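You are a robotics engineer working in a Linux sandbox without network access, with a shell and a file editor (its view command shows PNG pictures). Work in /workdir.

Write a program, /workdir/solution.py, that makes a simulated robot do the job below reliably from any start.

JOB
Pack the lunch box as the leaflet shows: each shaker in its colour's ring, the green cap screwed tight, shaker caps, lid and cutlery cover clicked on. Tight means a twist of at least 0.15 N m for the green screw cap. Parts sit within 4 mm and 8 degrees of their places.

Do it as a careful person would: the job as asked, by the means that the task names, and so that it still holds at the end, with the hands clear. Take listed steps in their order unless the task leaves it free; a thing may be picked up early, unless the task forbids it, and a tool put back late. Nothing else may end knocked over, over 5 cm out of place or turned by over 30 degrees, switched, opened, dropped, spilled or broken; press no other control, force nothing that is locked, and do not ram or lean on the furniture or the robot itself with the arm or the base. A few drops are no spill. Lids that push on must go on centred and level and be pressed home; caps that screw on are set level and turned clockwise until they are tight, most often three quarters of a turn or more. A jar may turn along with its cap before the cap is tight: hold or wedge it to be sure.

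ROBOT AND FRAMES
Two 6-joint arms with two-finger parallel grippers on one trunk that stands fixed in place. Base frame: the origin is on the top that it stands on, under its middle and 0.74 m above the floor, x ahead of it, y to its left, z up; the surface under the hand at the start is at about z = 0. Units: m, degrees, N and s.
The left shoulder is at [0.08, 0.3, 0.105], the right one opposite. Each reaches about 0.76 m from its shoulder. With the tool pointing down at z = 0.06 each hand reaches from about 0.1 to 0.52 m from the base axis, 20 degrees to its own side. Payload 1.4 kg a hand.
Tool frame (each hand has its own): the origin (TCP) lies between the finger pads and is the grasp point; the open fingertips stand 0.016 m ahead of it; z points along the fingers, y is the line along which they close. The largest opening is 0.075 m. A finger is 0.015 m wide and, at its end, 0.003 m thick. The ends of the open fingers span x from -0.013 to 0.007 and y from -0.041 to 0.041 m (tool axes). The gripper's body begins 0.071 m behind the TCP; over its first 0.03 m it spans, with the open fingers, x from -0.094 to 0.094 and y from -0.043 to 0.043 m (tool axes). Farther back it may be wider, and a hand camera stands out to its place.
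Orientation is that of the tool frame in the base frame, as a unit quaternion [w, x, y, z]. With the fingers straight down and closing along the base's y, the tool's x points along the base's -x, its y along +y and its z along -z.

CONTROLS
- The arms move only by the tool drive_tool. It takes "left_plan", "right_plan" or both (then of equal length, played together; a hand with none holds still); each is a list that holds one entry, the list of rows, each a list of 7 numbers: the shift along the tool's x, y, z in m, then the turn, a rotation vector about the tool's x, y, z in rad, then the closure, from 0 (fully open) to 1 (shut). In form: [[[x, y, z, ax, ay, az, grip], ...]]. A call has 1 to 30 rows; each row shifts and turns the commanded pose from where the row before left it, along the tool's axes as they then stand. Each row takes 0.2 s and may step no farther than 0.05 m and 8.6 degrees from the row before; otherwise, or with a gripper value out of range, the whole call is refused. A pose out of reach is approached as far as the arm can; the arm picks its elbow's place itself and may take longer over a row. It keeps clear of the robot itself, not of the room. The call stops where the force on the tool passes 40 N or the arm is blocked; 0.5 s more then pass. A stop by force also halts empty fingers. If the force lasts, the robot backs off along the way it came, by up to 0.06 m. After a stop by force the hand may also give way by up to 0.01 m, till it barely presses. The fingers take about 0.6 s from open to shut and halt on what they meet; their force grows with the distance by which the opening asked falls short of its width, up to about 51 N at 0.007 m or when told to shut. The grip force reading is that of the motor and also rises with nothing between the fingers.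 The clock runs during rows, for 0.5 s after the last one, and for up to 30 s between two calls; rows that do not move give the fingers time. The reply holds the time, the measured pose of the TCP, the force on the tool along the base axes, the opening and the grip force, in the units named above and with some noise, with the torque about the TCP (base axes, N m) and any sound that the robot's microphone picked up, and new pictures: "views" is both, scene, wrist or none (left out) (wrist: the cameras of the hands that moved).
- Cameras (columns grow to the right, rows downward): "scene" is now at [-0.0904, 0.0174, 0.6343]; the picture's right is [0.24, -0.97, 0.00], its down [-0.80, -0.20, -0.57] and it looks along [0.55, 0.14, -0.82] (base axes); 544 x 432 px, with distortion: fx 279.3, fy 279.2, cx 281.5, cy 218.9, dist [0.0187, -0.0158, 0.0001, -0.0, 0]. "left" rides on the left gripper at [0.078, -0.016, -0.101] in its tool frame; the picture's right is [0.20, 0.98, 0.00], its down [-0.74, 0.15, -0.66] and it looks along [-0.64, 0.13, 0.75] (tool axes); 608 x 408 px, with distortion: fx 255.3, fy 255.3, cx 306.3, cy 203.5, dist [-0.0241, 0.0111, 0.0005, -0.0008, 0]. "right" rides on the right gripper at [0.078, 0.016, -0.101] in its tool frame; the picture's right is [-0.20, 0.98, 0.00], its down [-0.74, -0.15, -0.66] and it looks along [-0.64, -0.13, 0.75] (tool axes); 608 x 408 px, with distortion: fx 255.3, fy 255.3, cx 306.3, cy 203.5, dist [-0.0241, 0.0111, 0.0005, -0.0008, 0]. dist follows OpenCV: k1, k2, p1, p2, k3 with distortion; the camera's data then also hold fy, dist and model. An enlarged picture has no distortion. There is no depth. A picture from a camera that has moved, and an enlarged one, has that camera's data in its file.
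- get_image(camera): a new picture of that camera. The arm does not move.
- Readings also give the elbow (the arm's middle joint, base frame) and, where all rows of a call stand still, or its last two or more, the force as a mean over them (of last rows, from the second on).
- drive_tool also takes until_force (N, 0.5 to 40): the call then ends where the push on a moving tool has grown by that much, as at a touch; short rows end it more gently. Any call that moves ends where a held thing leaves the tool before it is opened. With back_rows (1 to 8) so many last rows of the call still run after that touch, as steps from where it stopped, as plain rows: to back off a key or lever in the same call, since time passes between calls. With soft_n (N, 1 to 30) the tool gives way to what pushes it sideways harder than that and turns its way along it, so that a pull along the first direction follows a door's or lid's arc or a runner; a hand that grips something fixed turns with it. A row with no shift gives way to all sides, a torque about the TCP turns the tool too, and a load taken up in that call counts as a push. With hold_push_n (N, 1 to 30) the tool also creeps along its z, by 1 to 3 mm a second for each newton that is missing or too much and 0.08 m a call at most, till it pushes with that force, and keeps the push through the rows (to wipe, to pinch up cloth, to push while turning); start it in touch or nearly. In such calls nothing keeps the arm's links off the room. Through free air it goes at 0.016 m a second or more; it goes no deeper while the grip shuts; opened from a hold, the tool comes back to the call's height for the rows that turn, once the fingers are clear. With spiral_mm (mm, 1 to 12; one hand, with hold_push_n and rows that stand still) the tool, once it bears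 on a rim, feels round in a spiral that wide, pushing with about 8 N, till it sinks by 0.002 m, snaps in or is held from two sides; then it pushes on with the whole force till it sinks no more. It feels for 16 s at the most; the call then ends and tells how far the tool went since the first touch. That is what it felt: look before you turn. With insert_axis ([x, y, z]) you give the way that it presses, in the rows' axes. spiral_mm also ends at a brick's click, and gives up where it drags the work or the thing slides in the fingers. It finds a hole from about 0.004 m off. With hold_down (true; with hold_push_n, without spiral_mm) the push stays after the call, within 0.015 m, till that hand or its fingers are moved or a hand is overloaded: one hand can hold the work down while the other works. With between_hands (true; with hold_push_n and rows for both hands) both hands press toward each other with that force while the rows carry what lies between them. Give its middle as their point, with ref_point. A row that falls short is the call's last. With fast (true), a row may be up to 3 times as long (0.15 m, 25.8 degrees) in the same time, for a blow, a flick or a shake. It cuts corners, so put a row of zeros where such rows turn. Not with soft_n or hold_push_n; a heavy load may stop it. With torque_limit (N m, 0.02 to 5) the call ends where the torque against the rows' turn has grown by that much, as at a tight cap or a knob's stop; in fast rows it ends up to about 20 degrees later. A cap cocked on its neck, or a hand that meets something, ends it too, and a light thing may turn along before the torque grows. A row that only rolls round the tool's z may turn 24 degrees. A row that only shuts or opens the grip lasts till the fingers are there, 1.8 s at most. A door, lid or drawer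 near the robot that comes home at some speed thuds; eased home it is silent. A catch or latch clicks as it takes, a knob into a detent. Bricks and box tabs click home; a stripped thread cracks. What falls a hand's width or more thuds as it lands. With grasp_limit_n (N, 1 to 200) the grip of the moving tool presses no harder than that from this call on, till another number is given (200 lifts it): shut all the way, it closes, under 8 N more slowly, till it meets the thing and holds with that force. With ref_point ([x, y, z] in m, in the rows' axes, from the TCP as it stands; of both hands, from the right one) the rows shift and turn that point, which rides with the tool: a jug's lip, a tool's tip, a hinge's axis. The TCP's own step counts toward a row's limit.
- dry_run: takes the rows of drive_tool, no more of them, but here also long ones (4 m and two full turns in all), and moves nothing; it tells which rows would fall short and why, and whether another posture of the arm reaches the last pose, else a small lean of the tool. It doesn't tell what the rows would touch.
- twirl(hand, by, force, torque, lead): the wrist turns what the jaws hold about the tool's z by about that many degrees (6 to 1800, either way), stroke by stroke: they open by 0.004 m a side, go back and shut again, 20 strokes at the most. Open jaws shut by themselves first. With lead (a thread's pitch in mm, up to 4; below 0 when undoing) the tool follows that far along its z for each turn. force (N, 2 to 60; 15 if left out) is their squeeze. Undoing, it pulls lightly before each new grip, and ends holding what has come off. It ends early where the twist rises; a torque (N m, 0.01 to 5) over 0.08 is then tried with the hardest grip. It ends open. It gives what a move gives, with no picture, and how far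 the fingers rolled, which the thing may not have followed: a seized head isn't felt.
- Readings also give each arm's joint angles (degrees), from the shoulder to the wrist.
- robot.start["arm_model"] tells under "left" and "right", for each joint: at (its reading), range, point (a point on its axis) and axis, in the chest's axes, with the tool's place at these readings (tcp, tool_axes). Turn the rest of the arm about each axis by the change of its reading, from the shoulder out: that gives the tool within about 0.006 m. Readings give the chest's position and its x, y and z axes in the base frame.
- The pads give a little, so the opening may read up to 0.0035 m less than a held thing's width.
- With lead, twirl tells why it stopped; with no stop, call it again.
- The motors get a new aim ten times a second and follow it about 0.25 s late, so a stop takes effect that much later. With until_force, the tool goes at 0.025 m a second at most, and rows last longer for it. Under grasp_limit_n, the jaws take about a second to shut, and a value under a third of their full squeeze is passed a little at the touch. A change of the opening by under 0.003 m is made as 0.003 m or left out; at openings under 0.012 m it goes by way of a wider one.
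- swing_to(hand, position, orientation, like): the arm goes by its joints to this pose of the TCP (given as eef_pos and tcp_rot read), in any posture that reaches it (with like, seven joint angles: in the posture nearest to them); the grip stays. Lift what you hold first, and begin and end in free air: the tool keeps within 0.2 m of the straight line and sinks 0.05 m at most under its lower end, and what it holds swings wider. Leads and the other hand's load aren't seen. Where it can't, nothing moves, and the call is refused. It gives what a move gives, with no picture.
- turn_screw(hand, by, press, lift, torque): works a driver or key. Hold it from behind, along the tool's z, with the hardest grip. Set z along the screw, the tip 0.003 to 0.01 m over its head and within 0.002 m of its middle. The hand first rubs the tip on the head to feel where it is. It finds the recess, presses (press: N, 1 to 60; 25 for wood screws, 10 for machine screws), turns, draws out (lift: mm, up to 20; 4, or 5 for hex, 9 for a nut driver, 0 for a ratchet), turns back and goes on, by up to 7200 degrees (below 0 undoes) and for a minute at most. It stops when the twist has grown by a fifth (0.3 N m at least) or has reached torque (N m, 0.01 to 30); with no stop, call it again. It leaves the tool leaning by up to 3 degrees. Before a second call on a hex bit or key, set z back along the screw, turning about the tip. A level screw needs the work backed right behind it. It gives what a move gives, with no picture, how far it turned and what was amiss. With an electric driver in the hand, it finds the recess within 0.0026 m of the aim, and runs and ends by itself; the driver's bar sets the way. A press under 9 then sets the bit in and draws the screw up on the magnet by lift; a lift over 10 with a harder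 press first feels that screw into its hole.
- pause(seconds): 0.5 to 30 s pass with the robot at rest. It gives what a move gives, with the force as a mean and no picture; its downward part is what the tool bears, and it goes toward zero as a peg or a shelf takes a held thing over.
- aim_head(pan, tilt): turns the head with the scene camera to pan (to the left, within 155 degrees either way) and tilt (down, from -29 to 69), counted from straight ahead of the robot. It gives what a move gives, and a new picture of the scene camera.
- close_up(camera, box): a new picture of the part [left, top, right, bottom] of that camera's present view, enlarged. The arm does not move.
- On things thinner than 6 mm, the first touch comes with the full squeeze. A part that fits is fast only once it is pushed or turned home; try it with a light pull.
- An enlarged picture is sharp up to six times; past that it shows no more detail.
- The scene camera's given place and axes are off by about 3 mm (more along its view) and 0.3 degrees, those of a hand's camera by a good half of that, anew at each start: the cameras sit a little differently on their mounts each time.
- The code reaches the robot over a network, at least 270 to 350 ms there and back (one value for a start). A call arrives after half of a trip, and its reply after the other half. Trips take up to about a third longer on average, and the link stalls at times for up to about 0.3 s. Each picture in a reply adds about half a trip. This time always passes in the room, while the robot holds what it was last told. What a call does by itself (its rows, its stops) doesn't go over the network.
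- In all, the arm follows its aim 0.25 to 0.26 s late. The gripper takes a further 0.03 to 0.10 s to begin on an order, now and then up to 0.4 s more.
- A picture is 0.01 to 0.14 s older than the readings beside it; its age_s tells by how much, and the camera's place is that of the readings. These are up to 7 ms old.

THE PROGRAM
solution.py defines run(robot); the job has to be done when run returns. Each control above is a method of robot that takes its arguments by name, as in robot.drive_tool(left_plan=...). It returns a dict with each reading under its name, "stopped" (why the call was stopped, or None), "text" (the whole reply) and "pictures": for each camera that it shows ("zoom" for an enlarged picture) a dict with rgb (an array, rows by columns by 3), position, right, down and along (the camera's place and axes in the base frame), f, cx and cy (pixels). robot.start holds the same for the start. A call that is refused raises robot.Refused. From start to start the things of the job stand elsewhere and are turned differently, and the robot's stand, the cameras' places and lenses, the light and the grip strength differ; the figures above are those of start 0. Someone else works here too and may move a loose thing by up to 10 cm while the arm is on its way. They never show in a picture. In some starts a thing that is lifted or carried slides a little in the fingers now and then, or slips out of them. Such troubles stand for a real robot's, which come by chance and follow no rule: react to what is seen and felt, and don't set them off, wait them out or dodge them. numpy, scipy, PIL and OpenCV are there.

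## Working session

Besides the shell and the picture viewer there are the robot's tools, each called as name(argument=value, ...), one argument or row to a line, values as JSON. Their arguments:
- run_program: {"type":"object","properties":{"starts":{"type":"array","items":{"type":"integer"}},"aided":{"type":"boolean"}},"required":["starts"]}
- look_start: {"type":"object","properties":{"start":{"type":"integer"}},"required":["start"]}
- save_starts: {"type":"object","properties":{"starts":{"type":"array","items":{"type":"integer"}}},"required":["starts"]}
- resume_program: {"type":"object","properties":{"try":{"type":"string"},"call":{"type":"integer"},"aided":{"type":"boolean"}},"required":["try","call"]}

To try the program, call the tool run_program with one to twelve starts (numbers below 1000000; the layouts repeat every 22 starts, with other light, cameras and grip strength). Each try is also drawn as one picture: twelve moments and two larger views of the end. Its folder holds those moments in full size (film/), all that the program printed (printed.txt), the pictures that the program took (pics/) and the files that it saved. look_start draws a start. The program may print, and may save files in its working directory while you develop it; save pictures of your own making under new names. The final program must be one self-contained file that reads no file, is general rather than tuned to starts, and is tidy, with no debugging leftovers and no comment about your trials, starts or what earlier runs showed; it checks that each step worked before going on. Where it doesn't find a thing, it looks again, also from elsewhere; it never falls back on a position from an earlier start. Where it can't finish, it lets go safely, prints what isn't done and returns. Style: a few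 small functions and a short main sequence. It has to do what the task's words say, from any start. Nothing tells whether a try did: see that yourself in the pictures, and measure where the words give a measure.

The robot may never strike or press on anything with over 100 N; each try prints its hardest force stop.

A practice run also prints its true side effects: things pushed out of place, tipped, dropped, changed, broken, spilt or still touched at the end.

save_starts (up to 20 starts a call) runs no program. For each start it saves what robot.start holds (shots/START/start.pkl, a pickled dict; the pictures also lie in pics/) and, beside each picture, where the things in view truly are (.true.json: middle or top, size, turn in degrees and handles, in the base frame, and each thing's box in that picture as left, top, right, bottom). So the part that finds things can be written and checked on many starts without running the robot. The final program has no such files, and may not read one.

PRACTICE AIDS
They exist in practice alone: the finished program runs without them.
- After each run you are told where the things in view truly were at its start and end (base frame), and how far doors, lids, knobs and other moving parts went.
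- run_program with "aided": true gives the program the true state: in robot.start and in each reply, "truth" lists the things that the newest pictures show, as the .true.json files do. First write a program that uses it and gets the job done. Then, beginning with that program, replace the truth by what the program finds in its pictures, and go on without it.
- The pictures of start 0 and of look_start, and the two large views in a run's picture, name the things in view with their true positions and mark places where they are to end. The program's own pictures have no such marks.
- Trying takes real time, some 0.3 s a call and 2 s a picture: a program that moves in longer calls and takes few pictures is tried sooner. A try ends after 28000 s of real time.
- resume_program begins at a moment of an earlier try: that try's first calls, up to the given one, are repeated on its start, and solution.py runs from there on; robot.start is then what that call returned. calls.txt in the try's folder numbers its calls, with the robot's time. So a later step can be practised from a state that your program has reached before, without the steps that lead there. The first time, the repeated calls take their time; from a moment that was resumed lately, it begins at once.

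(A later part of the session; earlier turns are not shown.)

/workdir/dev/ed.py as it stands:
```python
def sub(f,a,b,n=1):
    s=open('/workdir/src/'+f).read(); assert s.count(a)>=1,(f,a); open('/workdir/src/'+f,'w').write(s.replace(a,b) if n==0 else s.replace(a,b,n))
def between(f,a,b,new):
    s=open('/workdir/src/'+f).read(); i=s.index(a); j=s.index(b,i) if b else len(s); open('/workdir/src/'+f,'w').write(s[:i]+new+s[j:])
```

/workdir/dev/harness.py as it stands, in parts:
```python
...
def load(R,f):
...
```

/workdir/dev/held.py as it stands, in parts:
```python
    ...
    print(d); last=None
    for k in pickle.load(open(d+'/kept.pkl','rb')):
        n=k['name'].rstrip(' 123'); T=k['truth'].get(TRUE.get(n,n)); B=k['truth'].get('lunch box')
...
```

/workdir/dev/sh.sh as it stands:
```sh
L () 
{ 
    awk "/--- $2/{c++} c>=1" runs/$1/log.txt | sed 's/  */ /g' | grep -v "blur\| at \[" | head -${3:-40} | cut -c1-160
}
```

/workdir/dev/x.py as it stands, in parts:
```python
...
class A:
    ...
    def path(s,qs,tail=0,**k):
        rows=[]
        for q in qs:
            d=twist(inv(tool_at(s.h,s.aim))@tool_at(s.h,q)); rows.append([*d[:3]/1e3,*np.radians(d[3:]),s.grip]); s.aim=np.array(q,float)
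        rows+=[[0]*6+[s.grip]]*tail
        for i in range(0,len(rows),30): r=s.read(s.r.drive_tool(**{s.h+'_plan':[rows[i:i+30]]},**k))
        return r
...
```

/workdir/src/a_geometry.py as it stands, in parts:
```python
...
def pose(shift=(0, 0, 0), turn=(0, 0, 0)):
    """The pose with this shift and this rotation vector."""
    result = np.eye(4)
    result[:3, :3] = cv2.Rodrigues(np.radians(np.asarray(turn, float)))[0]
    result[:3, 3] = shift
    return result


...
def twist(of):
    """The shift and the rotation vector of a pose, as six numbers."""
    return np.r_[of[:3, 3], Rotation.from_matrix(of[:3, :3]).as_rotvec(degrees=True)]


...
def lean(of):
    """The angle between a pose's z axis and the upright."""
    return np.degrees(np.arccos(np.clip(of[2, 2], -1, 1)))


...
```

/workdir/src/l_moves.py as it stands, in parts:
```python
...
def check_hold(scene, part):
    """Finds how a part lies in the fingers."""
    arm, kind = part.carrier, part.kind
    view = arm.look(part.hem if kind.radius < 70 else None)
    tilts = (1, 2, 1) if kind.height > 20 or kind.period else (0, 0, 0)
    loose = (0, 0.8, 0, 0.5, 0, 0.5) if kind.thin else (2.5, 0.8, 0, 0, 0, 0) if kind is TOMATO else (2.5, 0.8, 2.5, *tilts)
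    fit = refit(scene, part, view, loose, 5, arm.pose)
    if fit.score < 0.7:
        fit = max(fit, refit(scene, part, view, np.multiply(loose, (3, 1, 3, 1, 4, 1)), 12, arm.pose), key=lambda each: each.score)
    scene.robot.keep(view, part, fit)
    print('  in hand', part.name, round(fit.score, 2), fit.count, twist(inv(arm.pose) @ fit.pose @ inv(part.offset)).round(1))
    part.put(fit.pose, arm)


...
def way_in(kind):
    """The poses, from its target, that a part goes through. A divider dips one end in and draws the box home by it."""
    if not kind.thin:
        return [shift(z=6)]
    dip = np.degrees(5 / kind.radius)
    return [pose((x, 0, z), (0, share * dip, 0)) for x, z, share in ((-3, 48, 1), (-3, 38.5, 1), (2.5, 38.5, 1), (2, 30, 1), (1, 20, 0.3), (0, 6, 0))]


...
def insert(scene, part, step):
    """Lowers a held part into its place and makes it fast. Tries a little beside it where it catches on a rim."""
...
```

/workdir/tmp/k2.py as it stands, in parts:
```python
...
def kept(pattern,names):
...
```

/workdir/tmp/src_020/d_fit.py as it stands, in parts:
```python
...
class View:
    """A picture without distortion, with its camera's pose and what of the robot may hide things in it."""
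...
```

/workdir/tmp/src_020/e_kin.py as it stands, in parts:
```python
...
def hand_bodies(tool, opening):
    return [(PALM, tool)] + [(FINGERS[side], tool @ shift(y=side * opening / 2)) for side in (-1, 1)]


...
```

```bash
cd /workdir; sed -n '/--- short divider/,$p' runs/021_start24/log.txt | sed 's/  */ /g' | head -34 | cut -c1-140; ls runs/021_start24/fits | sed -n 1,60p | tr '\n' ' '; cat dev/calls.py
```

```text
--- short divider # 123
plan short divider 0.6 ('left', 0.0) None 0.6 0.0
 blur short divider 1.67
 side view 0.66 [-0. 0. 15. -0. -0. 40.]
 locate short divider 0.98 193 [-0.4 1.3 -1.3 0.1 0. 0.1]
 grasp short divider [0.3 0.1 0.4 0. 0.2 0. ] opening 2.7 3
 blur box 0.75
 in hand short divider 0.97 183 [ 0. 0.2 -0. -0.4 0. -0.7]
 locate box 0.86 795 [ 0.9 1.7 -0.7 0.1 0.3 -0.2]
 at [-2.8 -0.2 47. -0.1 4.1 -0. ]
 at [-4.3 -0.7 40.2 0.1 4.5 -0. ]
 at [-5.9 -0.5 39.6 0.2 5.7 0.1]
 at [-4.3 -0.5 35.2 0.2 5.3 -0. ]
 at [-1.1 -0.3 26.1 0.1 1.2 0.1]
 at [-1.4 -0.2 13.8 0.1 0. 0. ]
 down [-2.4 0.1 9.7 0.1 0. 0.2]
 caught [-2.3 0.1 9.3 0.1 0. 0.2]
 blur box 0.75
 in hand short divider 0.44 191 [ 0. 1.9 -0. 0.3 -0. 1.5]
 locate box 0.85 812 [ 0.2 0.4 -0.2 0.1 0.2 -0. ]
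 at [-3.6 -0.1 46.5 0.2 4.3 0. ]
 at [-3.8 -0. 38.1 0.2 4.3 0. ]
 at [-1.3 -0.5 36.6 0.2 4.8 -0.1]
 at [ 1.5 -0.6 30.9 0.2 4.3 0. ]
 at [-0.2 1.4 21.2 0.2 1.7 -0.4]
 at [-2.5 1.5 10.8 0.5 0.3 -0.4]
 down [-2.1 1.6 9.4 0.2 0.3 -0.3]
 caught [-1.8 1.6 9. 0.2 0.2 -0.3]
 blur box 0.87
 in hand short divider 0.45 189 [-0. 0. 0. 0.9 -0. 0.8]
 locate box 0.87 823 [-0.2 -0.1 0.3 0. 0.1 -0. ]
 at [-2.7 -0. 47.6 0.4 4.3 0.3]
 at [-4.4 -0.9 37.4 0.4 4.4 0.3]
 at [-0.8 -0.4 38.6 0.4 4.4 0.3]
083_1_box.jpg 083_2_ice_pack.jpg 083_3_pepper_shaker.jpg 083_4_box.jpg 085_5_box.jpg 095_6_frittata_2.jpg 095_7_pepper_shaker.jpg 095_8_long_divider.jpg 103_9_box.jpg 104_0_long_divider.jpg 104_1_box.jpg 123_2_box.jpg 123_3_salt_shaker.jpg 123_4_fork.jpg 123_5_box.jpg 123_6_long_divider.jpg 126_0_short_divider.jpg 126_7_ice_pack.jpg 126_8_frittata_2.jpg 126_9_pepper_shaker.jpg 133_1_box.jpg 133_2_pepper_shaker.jpg 133_3_fork.jpg 134_4_short_divider.jpg 134_5_box.jpg 150_6_box.jpg 150_7_pepper_shaker.jpg 150_8_fork.jpg 151_0_short_divider.jpg 151_1_box.jpg 151_9_short_divider.jpg 167_2_box.jpg 167_3_pepper_shaker.jpg 167_4_fork.jpg 168_5_short_divider.jpg 168_6_short_divider.jpg 168_7_box.jpg 184_0_fork.jpg 184_8_box.jpg 184_9_pepper_shaker.jpg 185_1_short_divider.jpg 185_2_short_divider.jpg 185_3_box.jpg 202_4_box.jpg 202_5_pepper_shaker.jpg 202_6_fork.jpg 203_7_short_divider.jpg 203_8_short_divider.jpg 203_9_box.jpg 219_0_box.jpg 219_1_pepper_shaker.jpg 219_2_fork.jpg 220_3_short_divider.jpg 220_4_box.jpg 238_5_short_divider.jpg 238_6_short_divider.jpg 247_7_frittata_2.jpg 247_8_short_divider.jpg import sys; sys.path.insert(0,'/workdir/dev')
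from lib import *
d,h,a,b=sys.argv[1],sys.argv[2],int(sys.argv[3]),int(sys.argv[4]); names=sys.argv[5:]
for n,name,k,r in pickle.load(open('runs/%s/log.pkl'%d,'rb')):
    if a<=n<=b and h+'_eef_pos' in r:
        T=[' '.join('%d'%round(1000*v) for v in t['centre'])+' y%d t%d'%(t['yaw'],t['tilt']) for t in r.get('truth') or [] if t['name'] in names]
        print(n,name[:5],len(k.get(h+'_plan',[[]])[0]),(1000*np.array(r[h+'_eef_pos'])).round(1),np.delete(r[h+'_joint angles'],2),r[h+'_contact_force'],r[h+'_moment'][2],round(1000*r[h+'_opening'],1),'|'.join(T))
```

```bash
cd /workdir; python3 dev/calls.py 021_start24 left 133 152 'short divider' 'lunch box' 'long divider'; cat dev/mont.py | head -30; python3 dev/mont.py 2 0.7 runs/021_start24/fits/133_1_box.jpg runs/021_start24/fits/134_4_short_divider.jpg runs/021_start24/fits/150_6_box.jpg runs/021_start24/fits/151_9_short_divider.jpg
```

```text
135 drive 11 [303.6 320.1  85.3] [ -4.6   9.7 104.4  71.8  88.4  -6.6] [-0.1, 0.6, 1.3] -0.03 2.7 278 322 21 y89 t0|278 322 22 y89 t0|276 323 67 y-1 t1
136 drive 1 [303.7 319.7  84.9] [ -4.6   9.7 104.5  71.7  88.4  -6.5] [-0.6, 0.0, 2.0] -0.03 2.7 278 322 21 y89 t0|278 322 22 y89 t0|276 322 66 y-1 t1
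137 drive 4 [302.3 319.2  78. ] [ -4.4  10.  105.9  70.4  88.5  -6.3] [0.6, -0.3, 4.9] 0.0 2.7 278 322 21 y89 t0|278 322 22 y89 t0|274 322 60 y-1 t0
138 drive 2 [301.4 319.4  76.9] [ -4.3  11.  105.3  71.2  88.8  -6.1] [-2.1, 0.2, -0.3] -0.04 2.7 278 322 21 y89 t0|278 322 22 y89 t0|273 322 59 y-1 t1
139 drive 3 [302.8 319.3  72.6] [ -4.3  11.1 106.   69.9  88.8  -6.1] [0.3, 0.1, 4.9] -0.01 2.7 278 322 21 y89 t0|278 322 22 y89 t0|274 322 56 y-1 t3
140 drive 4 [303.7 319.6  65.1] [ -4.6   8.  110.4  64.5  88.3  -6.4] [4.1, -0.6, 5.0] -0.03 2.7 278 322 21 y89 t0|278 322 22 y89 t0|274 322 52 y-2 t7
141 drive 5 [302.8 319.6  53.1] [ -4.6   7.4 113.6  60.8  88.2  -6.5] [3.4, 0.7, 5.7] 0.02 2.7 278 322 21 y89 t0|278 322 22 y89 t0|273 322 45 y-2 t14
142 drive 1 [301.8 319.3  50.1] [ -4.6   7.5 114.3  60.1  88.2  -6.5] [2.5, 0.5, 7.4] 0.08 2.7 278 322 21 y89 t0|278 322 22 y89 t0|272 322 43 y-2 t16
143 drive 5 [301.8 319.8  49.3] [ -4.7   7.5 114.4  60.   88.2  -6.5] [2.8, -0.9, 14.5] 0.01 2.7 278 322 21 y89 t0|278 322 22 y89 t0|272 322 42 y-2 t16
144 drive 2 [301.8 319.8  49.1] [ -4.7   7.5 114.4  59.9  88.2  -6.5] [1.9, 0.1, 16.0] 0.05 2.7 278 322 21 y89 t0|277 322 22 y89 t0|272 322 42 y-2 t16
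145 drive 2 [301.8 319.9  49. ] [ -4.7   7.5 114.5  59.9  88.2  -6.5] [2.9, 0.1, 18.0] 0.06 2.7 278 322 21 y89 t0|277 322 22 y89 t0|272 322 42 y-2 t16
146 drive 2 [301.9 319.9  48.6] [ -4.7   7.5 114.6  59.7  88.2  -6.5] [2.5, 0.3, 23.4] 0.09 2.7 278 322 21 y89 t0|277 322 22 y89 t0|272 322 42 y-1 t16
147 drive 2 [301.6 320.   49.7] [ -4.7   7.4 114.5  60.   88.3  -6.5] [-0.4, 0.3, 3.1] 0.01 2.7 278 322 21 y89 t0|277 322 22 y89 t0|272 322 43 y-1 t16
148 drive 5 [303.4 320.   84.8] [ -4.3   9.6 104.7  71.5  88.9  -6.5] [-2.7, 0.2, -0.2] -0.01 2.7 278 322 21 y89 t0|277 322 22 y89 t0|274 323 79 y-2 t20
149 drive 11 [304.2 319.7  87.4] [ -4.5   5.8 107.3  68.5  88.6  -5.7] [-0.2, 0.8, 0.9] -0.04 2.7 278 322 21 y89 t0|277 322 22 y89 t0|274 322 81 y-1 t16
152 drive 11 [302.6 318.5  85.9] [ -4.5   9.5 104.6  71.8  88.6  -4.9] [0.4, 1.0, 1.2] 0.0 2.7 278 322 21 y89 t0|277 322 22 y89 t0|273 321 80 y0 t20
import sys,cv2,numpy as np
def mont(ims,out,cols=3,scale=1.0,labels=None):
    ims=[cv2.imread(i)[:,:,::-1] if isinstance(i,str) else i for i in ims]
    h=max(i.shape[0] for i in ims); w=max(i.shape[1] for i in ims)
    rows=(len(ims)+cols-1)//cols
    W=np.zeros((rows*h,cols*w,3),np.uint8)
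    for k,i in enumerate(ims):
        i=np.ascontiguousarray(i).copy()
        if labels: cv2.putText(i,str(labels[k]),(4,16),0,0.55,(255,0,255),1,cv2.LINE_AA)
        W[k//cols*h:k//cols*h+i.shape[0],k%cols*w:k%cols*w+i.shape[1]]=i
    if scale!=1: W=cv2.resize(W,None,fx=scale,fy=scale,interpolation=cv2.INTER_AREA if scale<1 else cv2.INTER_CUBIC)
    cv2.imwrite(out,W[:,:,::-1])
if __name__=='__main__':
    import os
    f=sys.argv[3:]
    mont(f,'/workdir/tmp/a.png',int(sys.argv[1]),float(sys.argv[2]),[os.path.basename(x)[:-4] for x in f])
def plot(panels,out='/workdir/tmp/a.png',W=1400,H=130,xs=None):
    col=[(255,80,0),(0,0,255),(0,150,0),(150,0,150),(0,150,150),(0,0,0)]
    ims=[]
    for k,ser in enumerate(panels):
        im=np.full((H,W,3),255,np.uint8); lo=min(np.min(s) for s in ser); hi=max(np.max(s) for s in ser)+1e-9
        for s,c in zip(ser,col):
            x=np.linspace(60,W-5,len(s)) if xs is None else 60+(W-65)*(xs[k]-xs[k].min())/np.ptp(xs[k])
            pts=np.c_[x,H-5-(H-10)*(np.asarray(s)-lo)/(hi-lo)].astype(np.int32)
            if xs is None: cv2.polylines(im,[pts],False,c,1,cv2.LINE_AA)
            else:
                for q in pts: cv2.circle(im,tuple(map(int,q)),2,c,-1)
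        cv2.putText(im,'%.2f'%hi,(0,12),0,.45,(0,0,0));cv2.putText(im,'%.2f'%lo,(0,H-4),0,.45,(0,0,0)); im[-1]=0
        ims.append(im)
    cv2.imwrite(out,np.vstack(ims))
```

View /workdir/tmp/a.png

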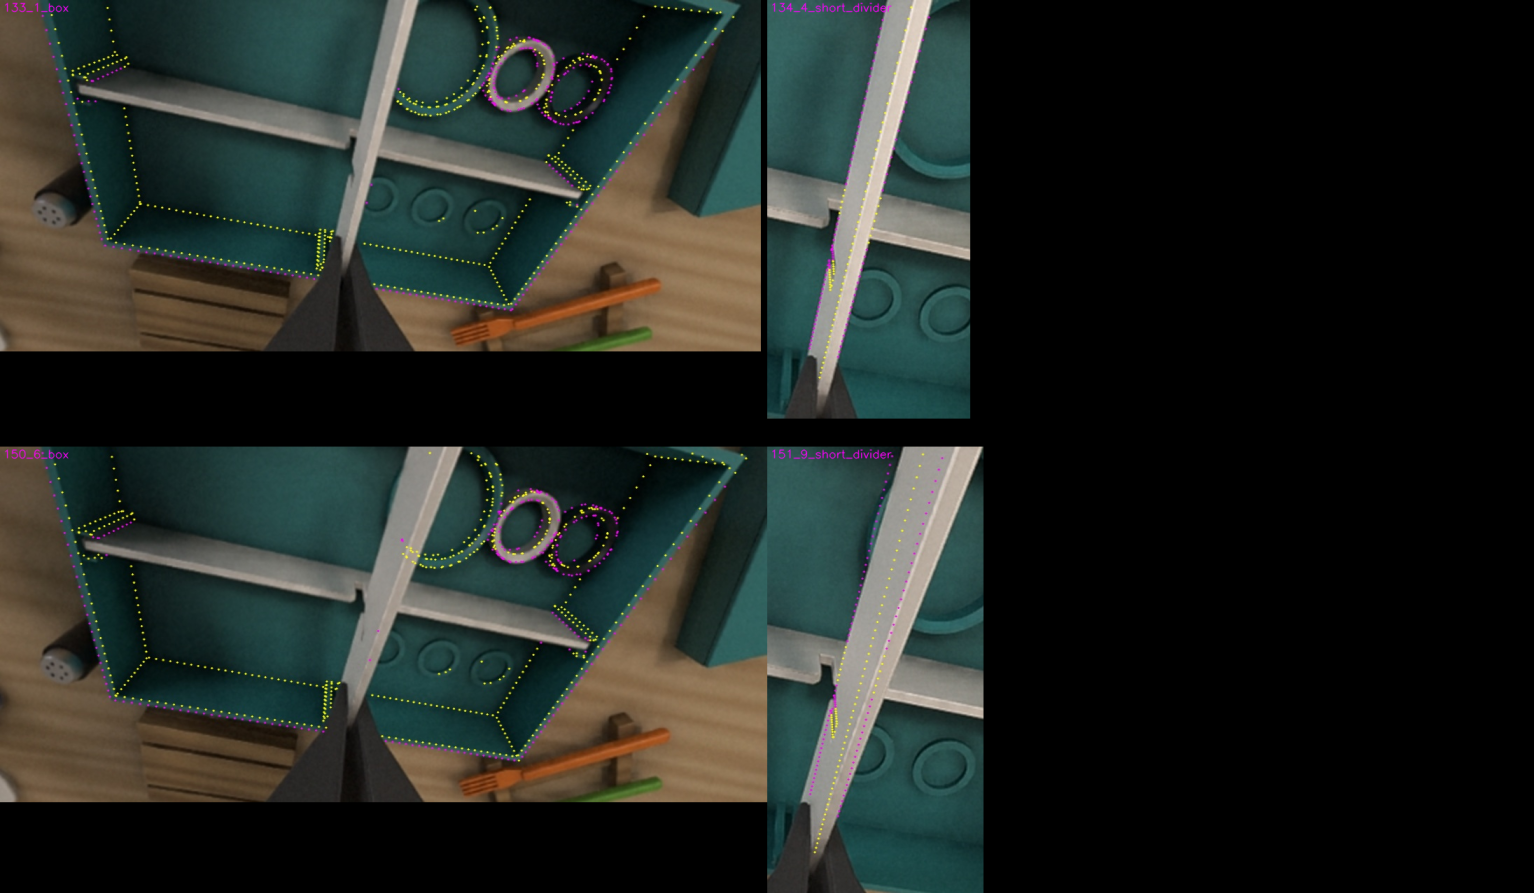

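```bash
cd /workdir; python3 dev/calls.py 021_start24 left 124 135 'short divider'; for r in 021_start22 021_start26 021_start27 021_start35 021_start38; do echo $r; sed -n '/--- long divider/,/--- frittata 1/p' runs/$r/log.txt | grep "at \[\|down\|caught\|plan\|in hand" | sed 's/  */ /g' | tr '\n' ';' | cut -c1-900; echo; done
```

```text
124 drive 30 [404.5 226.5 107.5] [ 15.5  26.6  75.6  78.8  87.9 -38.6] [-0.6, 0.3, 0.8] -0.01 33.4 408 253 24 y-94 t0
125 drive 2 [404.7 224.8 103.4] [ 16.   27.2  75.8  78.4  88.5 -38.1] [0.5, 0.8, 1.6] -0.03 33.4 408 253 24 y-94 t0
127 drive 15 [406.5 224.9  88.3] [ 18.4  21.6  87.   72.6  88.4 -75.7] [0.3, 1.1, 1.7] -0.03 21.3 408 253 24 y-94 t0
128 drive 6 [405.1 225.6  43.8] [ 18.4  23.5  94.6  63.8  88.5 -75.7] [0.0, 0.0, 0.7] -0.01 21.3 408 253 24 y-94 t0
129 drive 3 [406.3 225.1  39. ] [ 18.4  23.7  95.4  62.4  88.5 -75.7] [0.1, 0.7, 0.7] -0.03 21.3 408 253 24 y-94 t0
130 drive 2 [406.2 225.3  38.5] [ 18.4  23.8  95.5  62.3  88.7 -75.7] [1.0, -0.3, 4.6] -0.02 2.7 408 253 24 y-94 t0
131 drive 7 [403.5 226.4  85.5] [ 18.5  21.3  88.1  72.2  88.7 -75.7] [-1.1, 0.4, -1.5] -0.01 2.7 406 253 70 y-94 t0
132 drive 21 [306.7 319.4  89.3] [ -4.3   6.2 106.6  68.8  88.9  -5. ] [0.4, 1.1, 0.9] 0.0 2.7 280 322 69 y0 t5
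135 drive 11 [303.6 320.1  85.3] [ -4.6   9.7 104.4  71.8  88.4  -6.6] [-0.1, 0.6, 1.3] -0.03 2.7 276 323 67 y-1 t1
021_start22
plan long divider 1.8 ('left', 0.0) None 1.5 0.3; in hand long divider 0.97 132 [ 0. -0.8 0. 0. 0. -0.2]; at [-2.5 -0.5 47.8 0. 2.7 0.1]; at [-2.6 -0.4 38.5 -0.1 2.6 0. ]; at [-0.1 -1.9 37.3 -0.3 3. 0.1]; at [-0.5 -0.2 30.5 -0.1 3. 0.3]; at [-0.4 -0.8 20. -0.3 1.1 -0.2]; at [-0.4 -1. 8. -0.5 0. -0. ]; down [ 0.4 -0.4 4.5 -0.1 -0.3 -0. ];plan short divider 0.8 ('left', 0.0) None 0.6 0.0; in hand short divider 0.95 207 [-0. -0.2 0. -0.2 -0. -0.2]; at [-3.5 0.2 47.3 0.2 4.2 -0.1]; at [-2.9 0.1 39.3 0.1 4.1 -0.1]; at [-1.4 -0.1 38.5 0.3 4.7 -0.1]; at [-1.1 -0.6 31.7 0.3 4.7 -0.1]; at [-1.2 -0.7 20.7 0. 1.8 0.1]; at [-1.5 -0.4 6.7 0. 0.1 0.1]; down [-1.4 -0.5 3. 0.1 0.1 0.1];

021_start26
plan long divider 0.7 ('right', 0.0) None 0.6 0.1; in hand long divider 0.95 132 [-0. 0.7 0. 0. -0. 0.2]; at [-2.9 -0.7 48.2 -0.1 2.7 -0.1]; at [-2.3 -0. 38.9 -0. 2.8 0. ]; at [-1.6 1.2 37.3 0.1 3.4 -0.3]; at [ 0.7 -0.6 30.9 -0.3 3.2 -0.3]; at [ 0.7 -1. 20.9 -0.1 0.8 -0.1]; at [ 0.2 -1. 5.9 -0.1 -0.1 -0. ]; down [ 0.4 -1.1 0.9 -0.2 -0.2 0. ];plan short divider 0.6 ('right', 0.0) None 0.6 0.0; in hand short divider 0.98 198 [-0. -0.2 0. 0.3 -0. 0. ]; at [-2.5 -0.5 48. -0.2 4.2 -0.3]; at [-3.3 0.4 38.7 -0.2 4.2 -0.3]; at [ 0.2 -2.7 36.8 -0.3 4.6 -0. ]; at [ 1.1 -2.6 31.1 -0.5 4.5 0.1]; at [ 0. -0.2 20.1 -0.3 1.5 -0.1]; at [-0. 0.3 6.3 -0.3 0.3 0.1]; down [-0. 0.4 0.7 -0.3 0. -0.1];

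021_start27
plan long divider 0.9 ('left', 0.0) None 0.7 0.2; in hand long divider 1.0 134 [-0. -0.8 0. 0.1 -0. 0. ]; at [-2.8 -0.2 47.4 0.1 2.4 0.1]; at [-3.3 0.6 36.9 0.3 2.4 0.1]; at [ 2. 0.8 35.2 0.5 2.7 -0. ]; at [ 0.7 -0.2 30.1 0.2 2.9 0.1]; at [ 0.2 -0.2 22.4 -0.2 0.8 0.1]; at [-0.3 0.1 5.9 0.2 0.2 0.1]; down [ 0.2 -0.4 1.5 0. -0.1 0.2];plan short divider 0.6 ('left', 0.0) None 0.6 0.0; in hand short divider 0.95 203 [-0. 0.3 0. -0.1 -0. -0.1]; at [-3.3 -0.7 46.8 0.3 4.3 0. ]; at [-3.3 -0.5 39.1 0.3 4.2 0. ]; at [-2.1 -0.1 39.4 0.3 5.2 0.1]; at [-1.7 0.1 31.2 0.5 5. -0.1]; at [-1.3 1.2 21.7 -0. 1.7 0. ]; at [-1.2 1.1 10.4 -0. 0.5 0. ]; down [ 0.2 0.9 0.5 -0.1 -0.3 0.1];

021_start35
plan long divider 1.2 ('left', 0.0) None 1.1 0.2; in hand long divider 0.95 130 [-0. -0.9 0. -0.1 -0. -0. ]; at [-3.9 0.7 46.1 0. 2.6 -0.1]; at [-3.7 -0.2 38.5 0.3 2.6 -0.2]; at [ 2.1 1.5 36.2 0.4 2.6 -0.1]; at [ 2.1 2. 31.8 0. 3. -0.1]; at [ 0.9 -0.1 21.7 -0.4 0.9 0.1]; at [ 1. -0.3 6.5 0.1 -0.2 0.1]; down [ 0.9 -0.1 3.3 0.1 -0.6 0.1];plan short divider 0.6 ('left', 0.0) None 0.6 0.0; in hand short divider 0.97 200 [ 0. -0.6 0. -0.3 -0. 0.2]; at [-2.7 -0.3 47.9 0.2 4.2 -0. ]; at [-4.5 -0.3 39.2 0.3 4.4 -0.2]; at [-3.9 -0.5 37. 0.2 5. -0.1]; at [-0.7 0.1 31.9 0.3 4.7 -0.1]; at [-0.2 0.4 22.9 -0.1 1.7 0.2]; at [ 0. 0.9 9.4 -0. 0. 0.3]; down [ 0.1 0.7 2.1 -0.1 -0.2 0. ];

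021_start38
plan long divider 0.5 ('left', 0.0) None 0.5 0.0; in hand long divider 1.0 135 [ 0. -0.9 0. 0.1 -0. -0.1]; at [-1.9 0. 46.8 0.1 2.5 -0.1]; at [-2.6 0.2 38.7 0.2 2.6 -0. ]; at [-0.6 2.3 37. 0.4 3.1 -0.2]; at [ 2. 1.6 29.7 0.2 2.9 -0.3]; at [ 1.1 -0.1 19.3 0.3 0.9 0.1]; at [ 0.9 0.2 6.4 0.3 -0.3 -0. ]; down [ 1.2 0.1 1.5 0.2 -0.4 0.2];plan short divider 0.6 ('left', 0.0) None 0.5 0.1; in hand short divider 0.99 177 [ 0. 0.4 -0. -0. 0. -0.1]; at [-2.3 -0.2 47.1 -0.2 4.2 -0. ]; at [-3. -0.6 38.4 -0.2 4.2 -0. ]; at [-0.5 -0.7 37.3 -0.3 4.6 -0.3]; at [ 0.6 -0.4 29.6 0. 4.5 -0.1]; at [ 0.3 0.2 20.5 0.2 1.5 0. ]; at [ 0.5 0.1 6.6 -0.1 -0.1 0.1]; down [ 0.1 0.3 0.8 -0.1 -0.1 0. ];
```

```bash
cd /workdir; cat dev/held.py; cat > tmp/h1.py <<'E'
import sys; sys.path.insert(0,'/workdir/dev')
from lib import *
for d in sorted(glob.glob('runs/02[01]_start*')):
    for k in pickle.load(open(d+'/kept.pkl','rb')):
        if 'divider' not in k['name']: continue
        v=View.__new__(View); v.__dict__=k['view']; v.smooth=cv2.GaussianBlur(np.float32(v.rgb),(0,0),0.7); v.screens=hand_bodies(k['tool'],v.opening)
        kind=THINGS[k['name']]; others=[(THINGS[n].solids,p) for n,p in k['parts'].items() if n!=k['name']]
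        out=[]
        for loose in ((0,.8,0,.5,0,.5),(1,.5,3,.3,4,.3),(1,.3,3,.15,4,.15)):
            f=Fit([v],kind.solids,k['guess'],loose,5,others,k['tool'],500)
            out.append('%.2f %s'%(f.score,twist(inv(k['tool'])@f.pose@inv(inv(k['tool'])@k['guess'])).round(1)))
        T=k['truth'].get(k['name'])
        print(d[5:],k['n'],k['hand'][0],k['name'][:5],'%.0f'%v.focal[0],' | '.join(out).replace('  ',' ').replace('  ',' '),T and (T[0]['tilt'],round(lean(k['guess']))))
E
python3 tmp/h1.py
```

```text
"""held.py RUN...: error of the held part's fit against the truth, relative to the box (in the tool's axes)."""
import sys; sys.path.insert(0,'/workdir/dev')
from sv import *
for d in [d for a in sys.argv[1:] for d in sorted(glob.glob('runs/%s*'%a))]:
    print(d); last=None
    for k in pickle.load(open(d+'/kept.pkl','rb')):
        n=k['name'].rstrip(' 123'); T=k['truth'].get(TRUE.get(n,n)); B=k['truth'].get('lunch box')
        if not T or not B or 'box' not in k['parts']: continue
        kind=THINGS[k['name']]; mid=(kind.points.min(0)+kind.points.max(0))/2
        t=min((1000*np.array(t['centre']) for t in T),key=lambda c:norm(c-k['pose'][:3,3]))
        t=carried(k['parts']['box']@inv(truth_pose(B[0])),t)
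        e=[k['tool'][:3,:3].T@(carried(k[w],mid)-t) for w in('guess','pose')]
        if (k['name'],k['n']//40)!=last: print(' ',k['n'],k['name'],k['hand'][0],'guess',e[0].round(1),'fit',e[1].round(1))
        last=k['name'],k['n']//40
020_start0 113 l long  255 0.98 [-0. -0.8 0. -0.2 -0. -0.2] | 0.98 [-0. -0.4 2.2 -0. -1. -0. ] | 0.98 [-0. -0.3 3.2 0. -1.3 -0. ] (1, 0)
020_start0 150 l short 403 0.96 [ 0. 0.5 -0. -0.2 0. -0.4] | 0.94 [ 0.8 0.5 0.1 -0. -1.6 -0.1] | 0.94 [ 0.8 0.3 -0.8 -0. -2.2 -0. ] (1, 0)
020_start2 94 l long  255 1.00 [-0. -0. 0. -0. -0. -0.2] | 1.00 [-0. 0. 0.3 -0. -1.2 -0. ] | 1.00 [-0. 0. 0.2 -0. -1.3 -0. ] (1, 0)
020_start2 122 l short 380 0.96 [ 0. -0.6 0. 0.2 -0. -0.2] | 0.94 [-0.6 -0.5 0. 0.2 -1.3 -0. ] | 0.94 [-0.8 -0.5 0.6 0.1 -1.3 -0. ] (1, 1)
020_start3 91 l long  255 0.98 [ 0. -0.5 0. 0.2 -0. -0. ] | 0.98 [ 0. -0.4 1.2 0.2 0.4 -0.1] | 0.98 [ 0. -0.3 1.8 0.1 0.6 -0. ] (0, 0)
020_start3 119 l short 395 0.98 [ 0. -0.3 0. 0.4 -0. -0.2] | 0.99 [-0.1 -0.3 0.4 0.4 -0.6 -0.1] | 0.99 [-0.1 -0.3 0.4 0.2 -0.1 -0.1] (1, 1)
020_start4 88 r long  255 0.90 [ 0. 1.1 0. -0. 0. 0.1] | 0.90 [-0. 0.7 2. -0.1 -0.3 0.1] | 0.90 [-0. 0.5 3.4 -0.1 -0.6 0.1] (1, 0)
020_start4 95 r long  255 0.94 [ 0. -0.2 0. 0.2 -0. -0. ] | 0.94 [ 0. -0.2 -0.4 0.1 -0.4 -0.1] | 0.95 [ 0. -0.1 -0.6 0.1 -0.3 -0. ] (0, 0)
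020_start4 135 r long  255 0.96 [-0. 0.6 0. 0.1 -0. 0.2] | 0.96 [-0. 0.4 1.3 -0.1 -0.7 0.1] | 0.96 [-0. 0.2 1.9 -0. -1.1 0. ] (0, 0)
020_start4 161 r short 378 0.97 [ 0. 0.4 0. -0. -0. 0.2] | 0.96 [ 0.2 0.3 0.9 -0.1 -0.5 0.1] | 0.97 [-0.1 0.2 0.7 -0.1 -1.3 0. ] (1, 1)
021_start22 94 l long  255 0.97 [ 0. -0.8 0. 0. 0. -0.2] | 0.97 [-0. -0.6 1.2 0.1 -0.7 -0.1] | 0.97 [-0. -0.4 2.3 0.1 -1.3 -0.1] (1, 0)
021_start22 121 l short 379 0.95 [-0. -0.2 0. -0.2 -0. -0.2] | 0.95 [ 0.1 -0. 0.8 -0.1 -1.6 -0. ] | 0.96 [ 0.2 -0. 0.9 -0. -1.7 -0. ] (0, 0)
021_start24 104 l long  255 1.00 [ 0. 0.7 0. 0. -0. -0.1] | 1.00 [-0. 0.5 -1.4 -0. -1.2 0. ] | 1.00 [-0. 0.3 -2.3 -0. -1. 0. ] (1, 0)
021_start24 134 l short 377 0.97 [ 0. 0.2 -0. -0.4 0. -0.7] | 0.97 [ 0.9 0.4 1.3 -0.1 -3.6 -0.2] | 0.98 [ 1.2 0.3 0.7 -0.1 -4.1 -0.1] (5, 0)
021_start24 151 l short 377 0.34 [ 0. 1.8 0. -0.3 -0. 0.6] | 0.89 [ 0.5 -0.2 -3.9 0.2 16.6 0.6] | 0.90 [ 0.8 -0.1 -3.1 0.1 18.5 0.2] (16, 0)
021_start24 168 l short 376 0.42 [-0. -0.2 0. 0.4 -0. 0.6] | 0.94 [ 0.2 -1.8 -2.3 0.7 15.5 -0.2] | 0.44 [-0.7 -0.3 -1.1 0.1 2.6 0. ] (19, 1)
021_start24 185 l short 377 0.68 [-0. -0.2 0. 1.1 -0. 0.9] | 0.95 [-0.3 -1.4 -2.3 0.4 11.6 -0.2] | 0.90 [ 0.5 -0.8 0.6 0.2 11.8 -0.1] (18, 1)
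021_start24 203 l short 377 0.67 [-0. 0.1 0. 0.9 -0. 0.6] | 0.95 [-0.5 -0.9 -1.3 0.2 9.2 -0.1] | 0.84 [-0.6 -0.6 -0.7 0.2 7.7 -0.1] (20, 3)
021_start24 220 l short 377 0.72 [-0. 0.2 0. 0.4 0. 0.2] | 0.91 [-0.3 -0.2 0.1 -0. 6. -0.2] | 0.90 [-0.4 -0.2 0.6 -0. 5.7 -0.1] (19, 4)
021_start24 238 l short 377 0.10 [ 0. 0.5 0. -0.1 0. 0.1] | 0.10 [ 0.4 0.2 1. -0.1 -0.3 -0. ] | 0.09 [ 0.4 0.1 0.7 -0. -0.2 -0. ] (40, 4)
021_start26 88 r long  255 0.95 [-0. 0.7 0. 0. 0. 0.2] | 0.95 [ 0. 0.4 1.3 -0.1 -0.6 0.1] | 0.95 [-0. 0.3 2.1 -0.1 -0.9 0. ] (1, 0)
021_start26 116 r short 381 0.98 [-0. -0.1 0. 0.3 -0. 0. ] | 0.98 [ 0.3 -0.3 1.1 0.1 -0.3 -0.1] | 0.98 [ 0.4 -0.3 0.7 0.1 -0.2 -0. ] (1, 0)
021_start27 106 l long  255 1.00 [-0. -0.8 0. 0.1 -0. 0. ] | 1.00 [-0. -0.5 2.2 0.2 0.2 0. ] | 1.00 [-0. -0.3 3.1 0.1 0.2 -0. ] (1, 0)
021_start27 133 l short 382 0.95 [-0. 0.3 0. -0.1 -0. -0.1] | 0.95 [ 0. 0.4 -0.1 -0.1 -1.7 0.1] | 0.95 [ 0.2 0.3 -0.5 -0.1 -1.4 0. ] (3, 1)
021_start35 106 l long  255 0.95 [-0. -0.9 0. -0.1 -0. -0. ] | 0.95 [-0. -0.4 2.8 0.1 -0.3 0. ] | 0.95 [-0.2 -0.3 3.1 0. -0.5 -0. ] (1, 0)
021_start35 136 l short 376 0.98 [ 0. -0.6 0. -0.3 -0. 0.2] | 0.94 [-0.1 -0.3 2.1 -0.1 0.4 0.1] | 0.96 [-0.3 -0.2 2.7 -0. 0.6 0. ] (1, 0)
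021_start38 128 l long  255 1.00 [ 0. -0.9 0. 0.1 -0. -0.1] | 1.00 [ 0. -0.5 2.1 0.2 -0.6 -0. ] | 1.00 [-0. -0.4 3.1 0.1 -0.7 -0. ] (1, 0)
021_start38 156 l short 374 0.99 [ 0. 0.4 -0. -0. 0. -0.1] | 0.98 [ 0.5 0.3 0.3 0. -0.1 -0.1] | 0.98 [ 0.5 0.2 -0.5 -0. -0.5 0. ] (1, 0)
```

```bash
cd /workdir; cat > /tmp/e.py <<'E'
import sys; sys.path.insert(0,'/workdir/dev')
from ed import *
sub('l_moves.py',"loose = (0, 0.8, 0, 0.5, 0, 0.5) if kind.thin","loose = (0.5, 0.6, 1.5, 0.3, 4, 0.3) if kind.thin")
sub('l_moves.py',"(2.5, 38.5, 1), (2, 30, 1), (1, 20, 0.3)","(4, 38.5, 1), (3, 30, 1), (1.5, 20, 0.3)")
E
python3 /tmp/e.py; source dev/sh.sh; head -12 runs/021_start26/log.txt | cut -c1-260; L 021_start26 "salt shaker" 40; ls runs/021_start26/fits | grep salt | tr '\n' ' '
```

```text
left fingers 0.56 [-0.  -1.3  0.8]
left 115 0.67 [ 3.81  3.24 -3.53 -0.12 -0.27 -0.65  1.57  0.46  1.29  0.05  0.22  0.39 -0.31 -1.47 -0.35  0.05 -0.  ]
left 116 0.56 [ 4.27  3.07 -4.34 -0.02 -0.27 -0.84  1.84  0.56  1.33  0.05  0.24  0.78  0.33 -1.83 -0.19 -0.2  -0.01]
right fingers 0.59 [ 2.2 -0.5 -0.3]
right 105 0.47 [ 9.45  3.92  0.4  -0.52 -0.06 -0.05  2.34 -0.42 -4.51  0.03  0.42  1.95  0.03 -0.18 -0.13 -0.23 -0.02]
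right 106 0.46 [ 9.55  3.94  0.26 -0.51 -0.07 -0.01  2.33 -0.41 -4.5   0.03  0.38  1.82 -0.   -0.45 -0.15 -0.19 -0.02]
== checkpoint calibrated call 77 t 219.1 cpu 40
survey (array([-2.6, -0.6]), {'tomato 3': array([ 98., -58.,   6.,   0.]), 'pot': array([-6.,  3.,  0.,  0.])})
--- long divider # 78
plan long divider 0.7 ('right', 0.0) None 0.6 0.1
  blur long divider 1.37
  side view 0.92 [-45. -54.  15.   0.   0. -40.]
--- salt shaker # 286
plan salt shaker 0.1 ('right', 0.0) None 0.0 0.1
 search salt shaker 0.56 124 None
TROUBLE the salt shaker is not where it was
--- salt shaker # 288
plan salt shaker 88.4 ('right', 24.0) None 88.2 0.8
 search salt shaker 0.44 141 None
TROUBLE the salt shaker is not where it was
--- salt shaker # 312
TROUBLE no hand can get at the salt shaker
--- salt shaker # 333
TROUBLE no hand can get at the salt shaker
--- salt shaker # 333
TROUBLE no hand can get at the salt shaker
--- salt shaker # 333
TROUBLE no hand can get at the salt shaker
--- salt shaker # 333
TROUBLE no hand can get at the salt shaker
Not done: salt shaker, pot, black cap, white cap, green cap, lid, spoon, fork, cover
288_2_salt_shaker.jpg 288_3_salt_shaker.jpg 312_4_salt_shaker.jpg 312_5_salt_shaker.jpg 
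```

```bash
cd /workdir; ls runs/021_start26/pics | grep png | sed -n 55,100p | tr '\n' ' '; python3 - <<'E'
import pickle
for n,name,k,r in pickle.load(open('/workdir/runs/021_start26/log.pkl','rb')):
    if 270<n<335:
        for t in r.get('truth') or []:
            if t['name']=='salt shaker' and name!='drive_tool': print(n,name,t['centre'],t['tilt'])
E
```

```text
162_right.png 164_zoom.png 171_right.png 172_zoom.png 185_right.png 188_right.png 190_zoom.png 197_right.png 198_zoom.png 210_right.png 213_right.png 215_zoom.png 221_right.png 222_zoom.png 233_right.png 235_right.png 237_zoom.png 244_right.png 245_zoom.png 255_right.png 258_right.png 260_zoom.png 262_zoom.png 268_right.png 269_zoom.png 280_right.png 283_right.png 285_zoom.png 291_right.png 292_zoom.png 302_right.png 304_right.png 306_zoom.png 312_right.png 313_zoom.png 324_right.png 326_right.png 329_scene.png 330_zoom.png 331_zoom.png 332_scene.png 333_zoom.png 334_zoom.png 335_scene.png 336_zoom.png 337_zoom.png 275 get_image [0.082, -0.518, 0.022] 0
276 close_up [0.082, -0.518, 0.022] 0
286 get_image [0.082, -0.518, 0.022] 0
288 get_image [0.082, -0.518, 0.022] 0
291 aim_head [0.082, -0.518, 0.022] 0
292 close_up [0.082, -0.518, 0.022] 0
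293 close_up [0.082, -0.518, 0.022] 0
294 aim_head [0.082, -0.518, 0.022] 0
295 close_up [0.082, -0.518, 0.022] 0
296 close_up [0.082, -0.518, 0.022] 0
297 aim_head [0.082, -0.518, 0.022] 0
298 close_up [0.082, -0.518, 0.022] 0
299 close_up [0.082, -0.518, 0.022] 0
300 aim_head [0.082, -0.518, 0.022] 0
301 close_up [0.082, -0.518, 0.022] 0
302 close_up [0.082, -0.518, 0.022] 0
303 aim_head [0.082, -0.518, 0.022] 0
304 close_up [0.082, -0.518, 0.022] 0
305 close_up [0.082, -0.518, 0.022] 0
306 aim_head [0.082, -0.518, 0.022] 0
307 close_up [0.082, -0.518, 0.022] 0
308 close_up [0.082, -0.518, 0.022] 0
312 get_image [0.082, -0.518, 0.022] 0
322 aim_head [0.082, -0.518, 0.022] 0
323 close_up [0.082, -0.518, 0.022] 0
324 close_up [0.082, -0.518, 0.022] 0
325 aim_head [0.082, -0.518, 0.022] 0
326 close_up [0.082, -0.518, 0.022] 0
327 close_up [0.082, -0.518, 0.022] 0
328 aim_head [0.082, -0.518, 0.022] 0
329 close_up [0.082, -0.518, 0.022] 0
330 close_up [0.082, -0.518, 0.022] 0
331 aim_head [0.082, -0.518, 0.022] 0
332 close_up [0.082, -0.518, 0.022] 0
333 close_up [0.082, -0.518, 0.022] 0
```

```bash
cd /workdir; d=runs/021_start26; python3 dev/mont.py 3 0.8 $d/pics/326_right.png $d/fits/288_2_salt_shaker.jpg $d/fits/288_3_salt_shaker.jpg $d/pics/$(ls $d/pics | grep 'right.png' | tail -1) $d/fits/312_4_salt_shaker.jpg $d/fits/312_5_salt_shaker.jpg
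```

```text
(no output)
```

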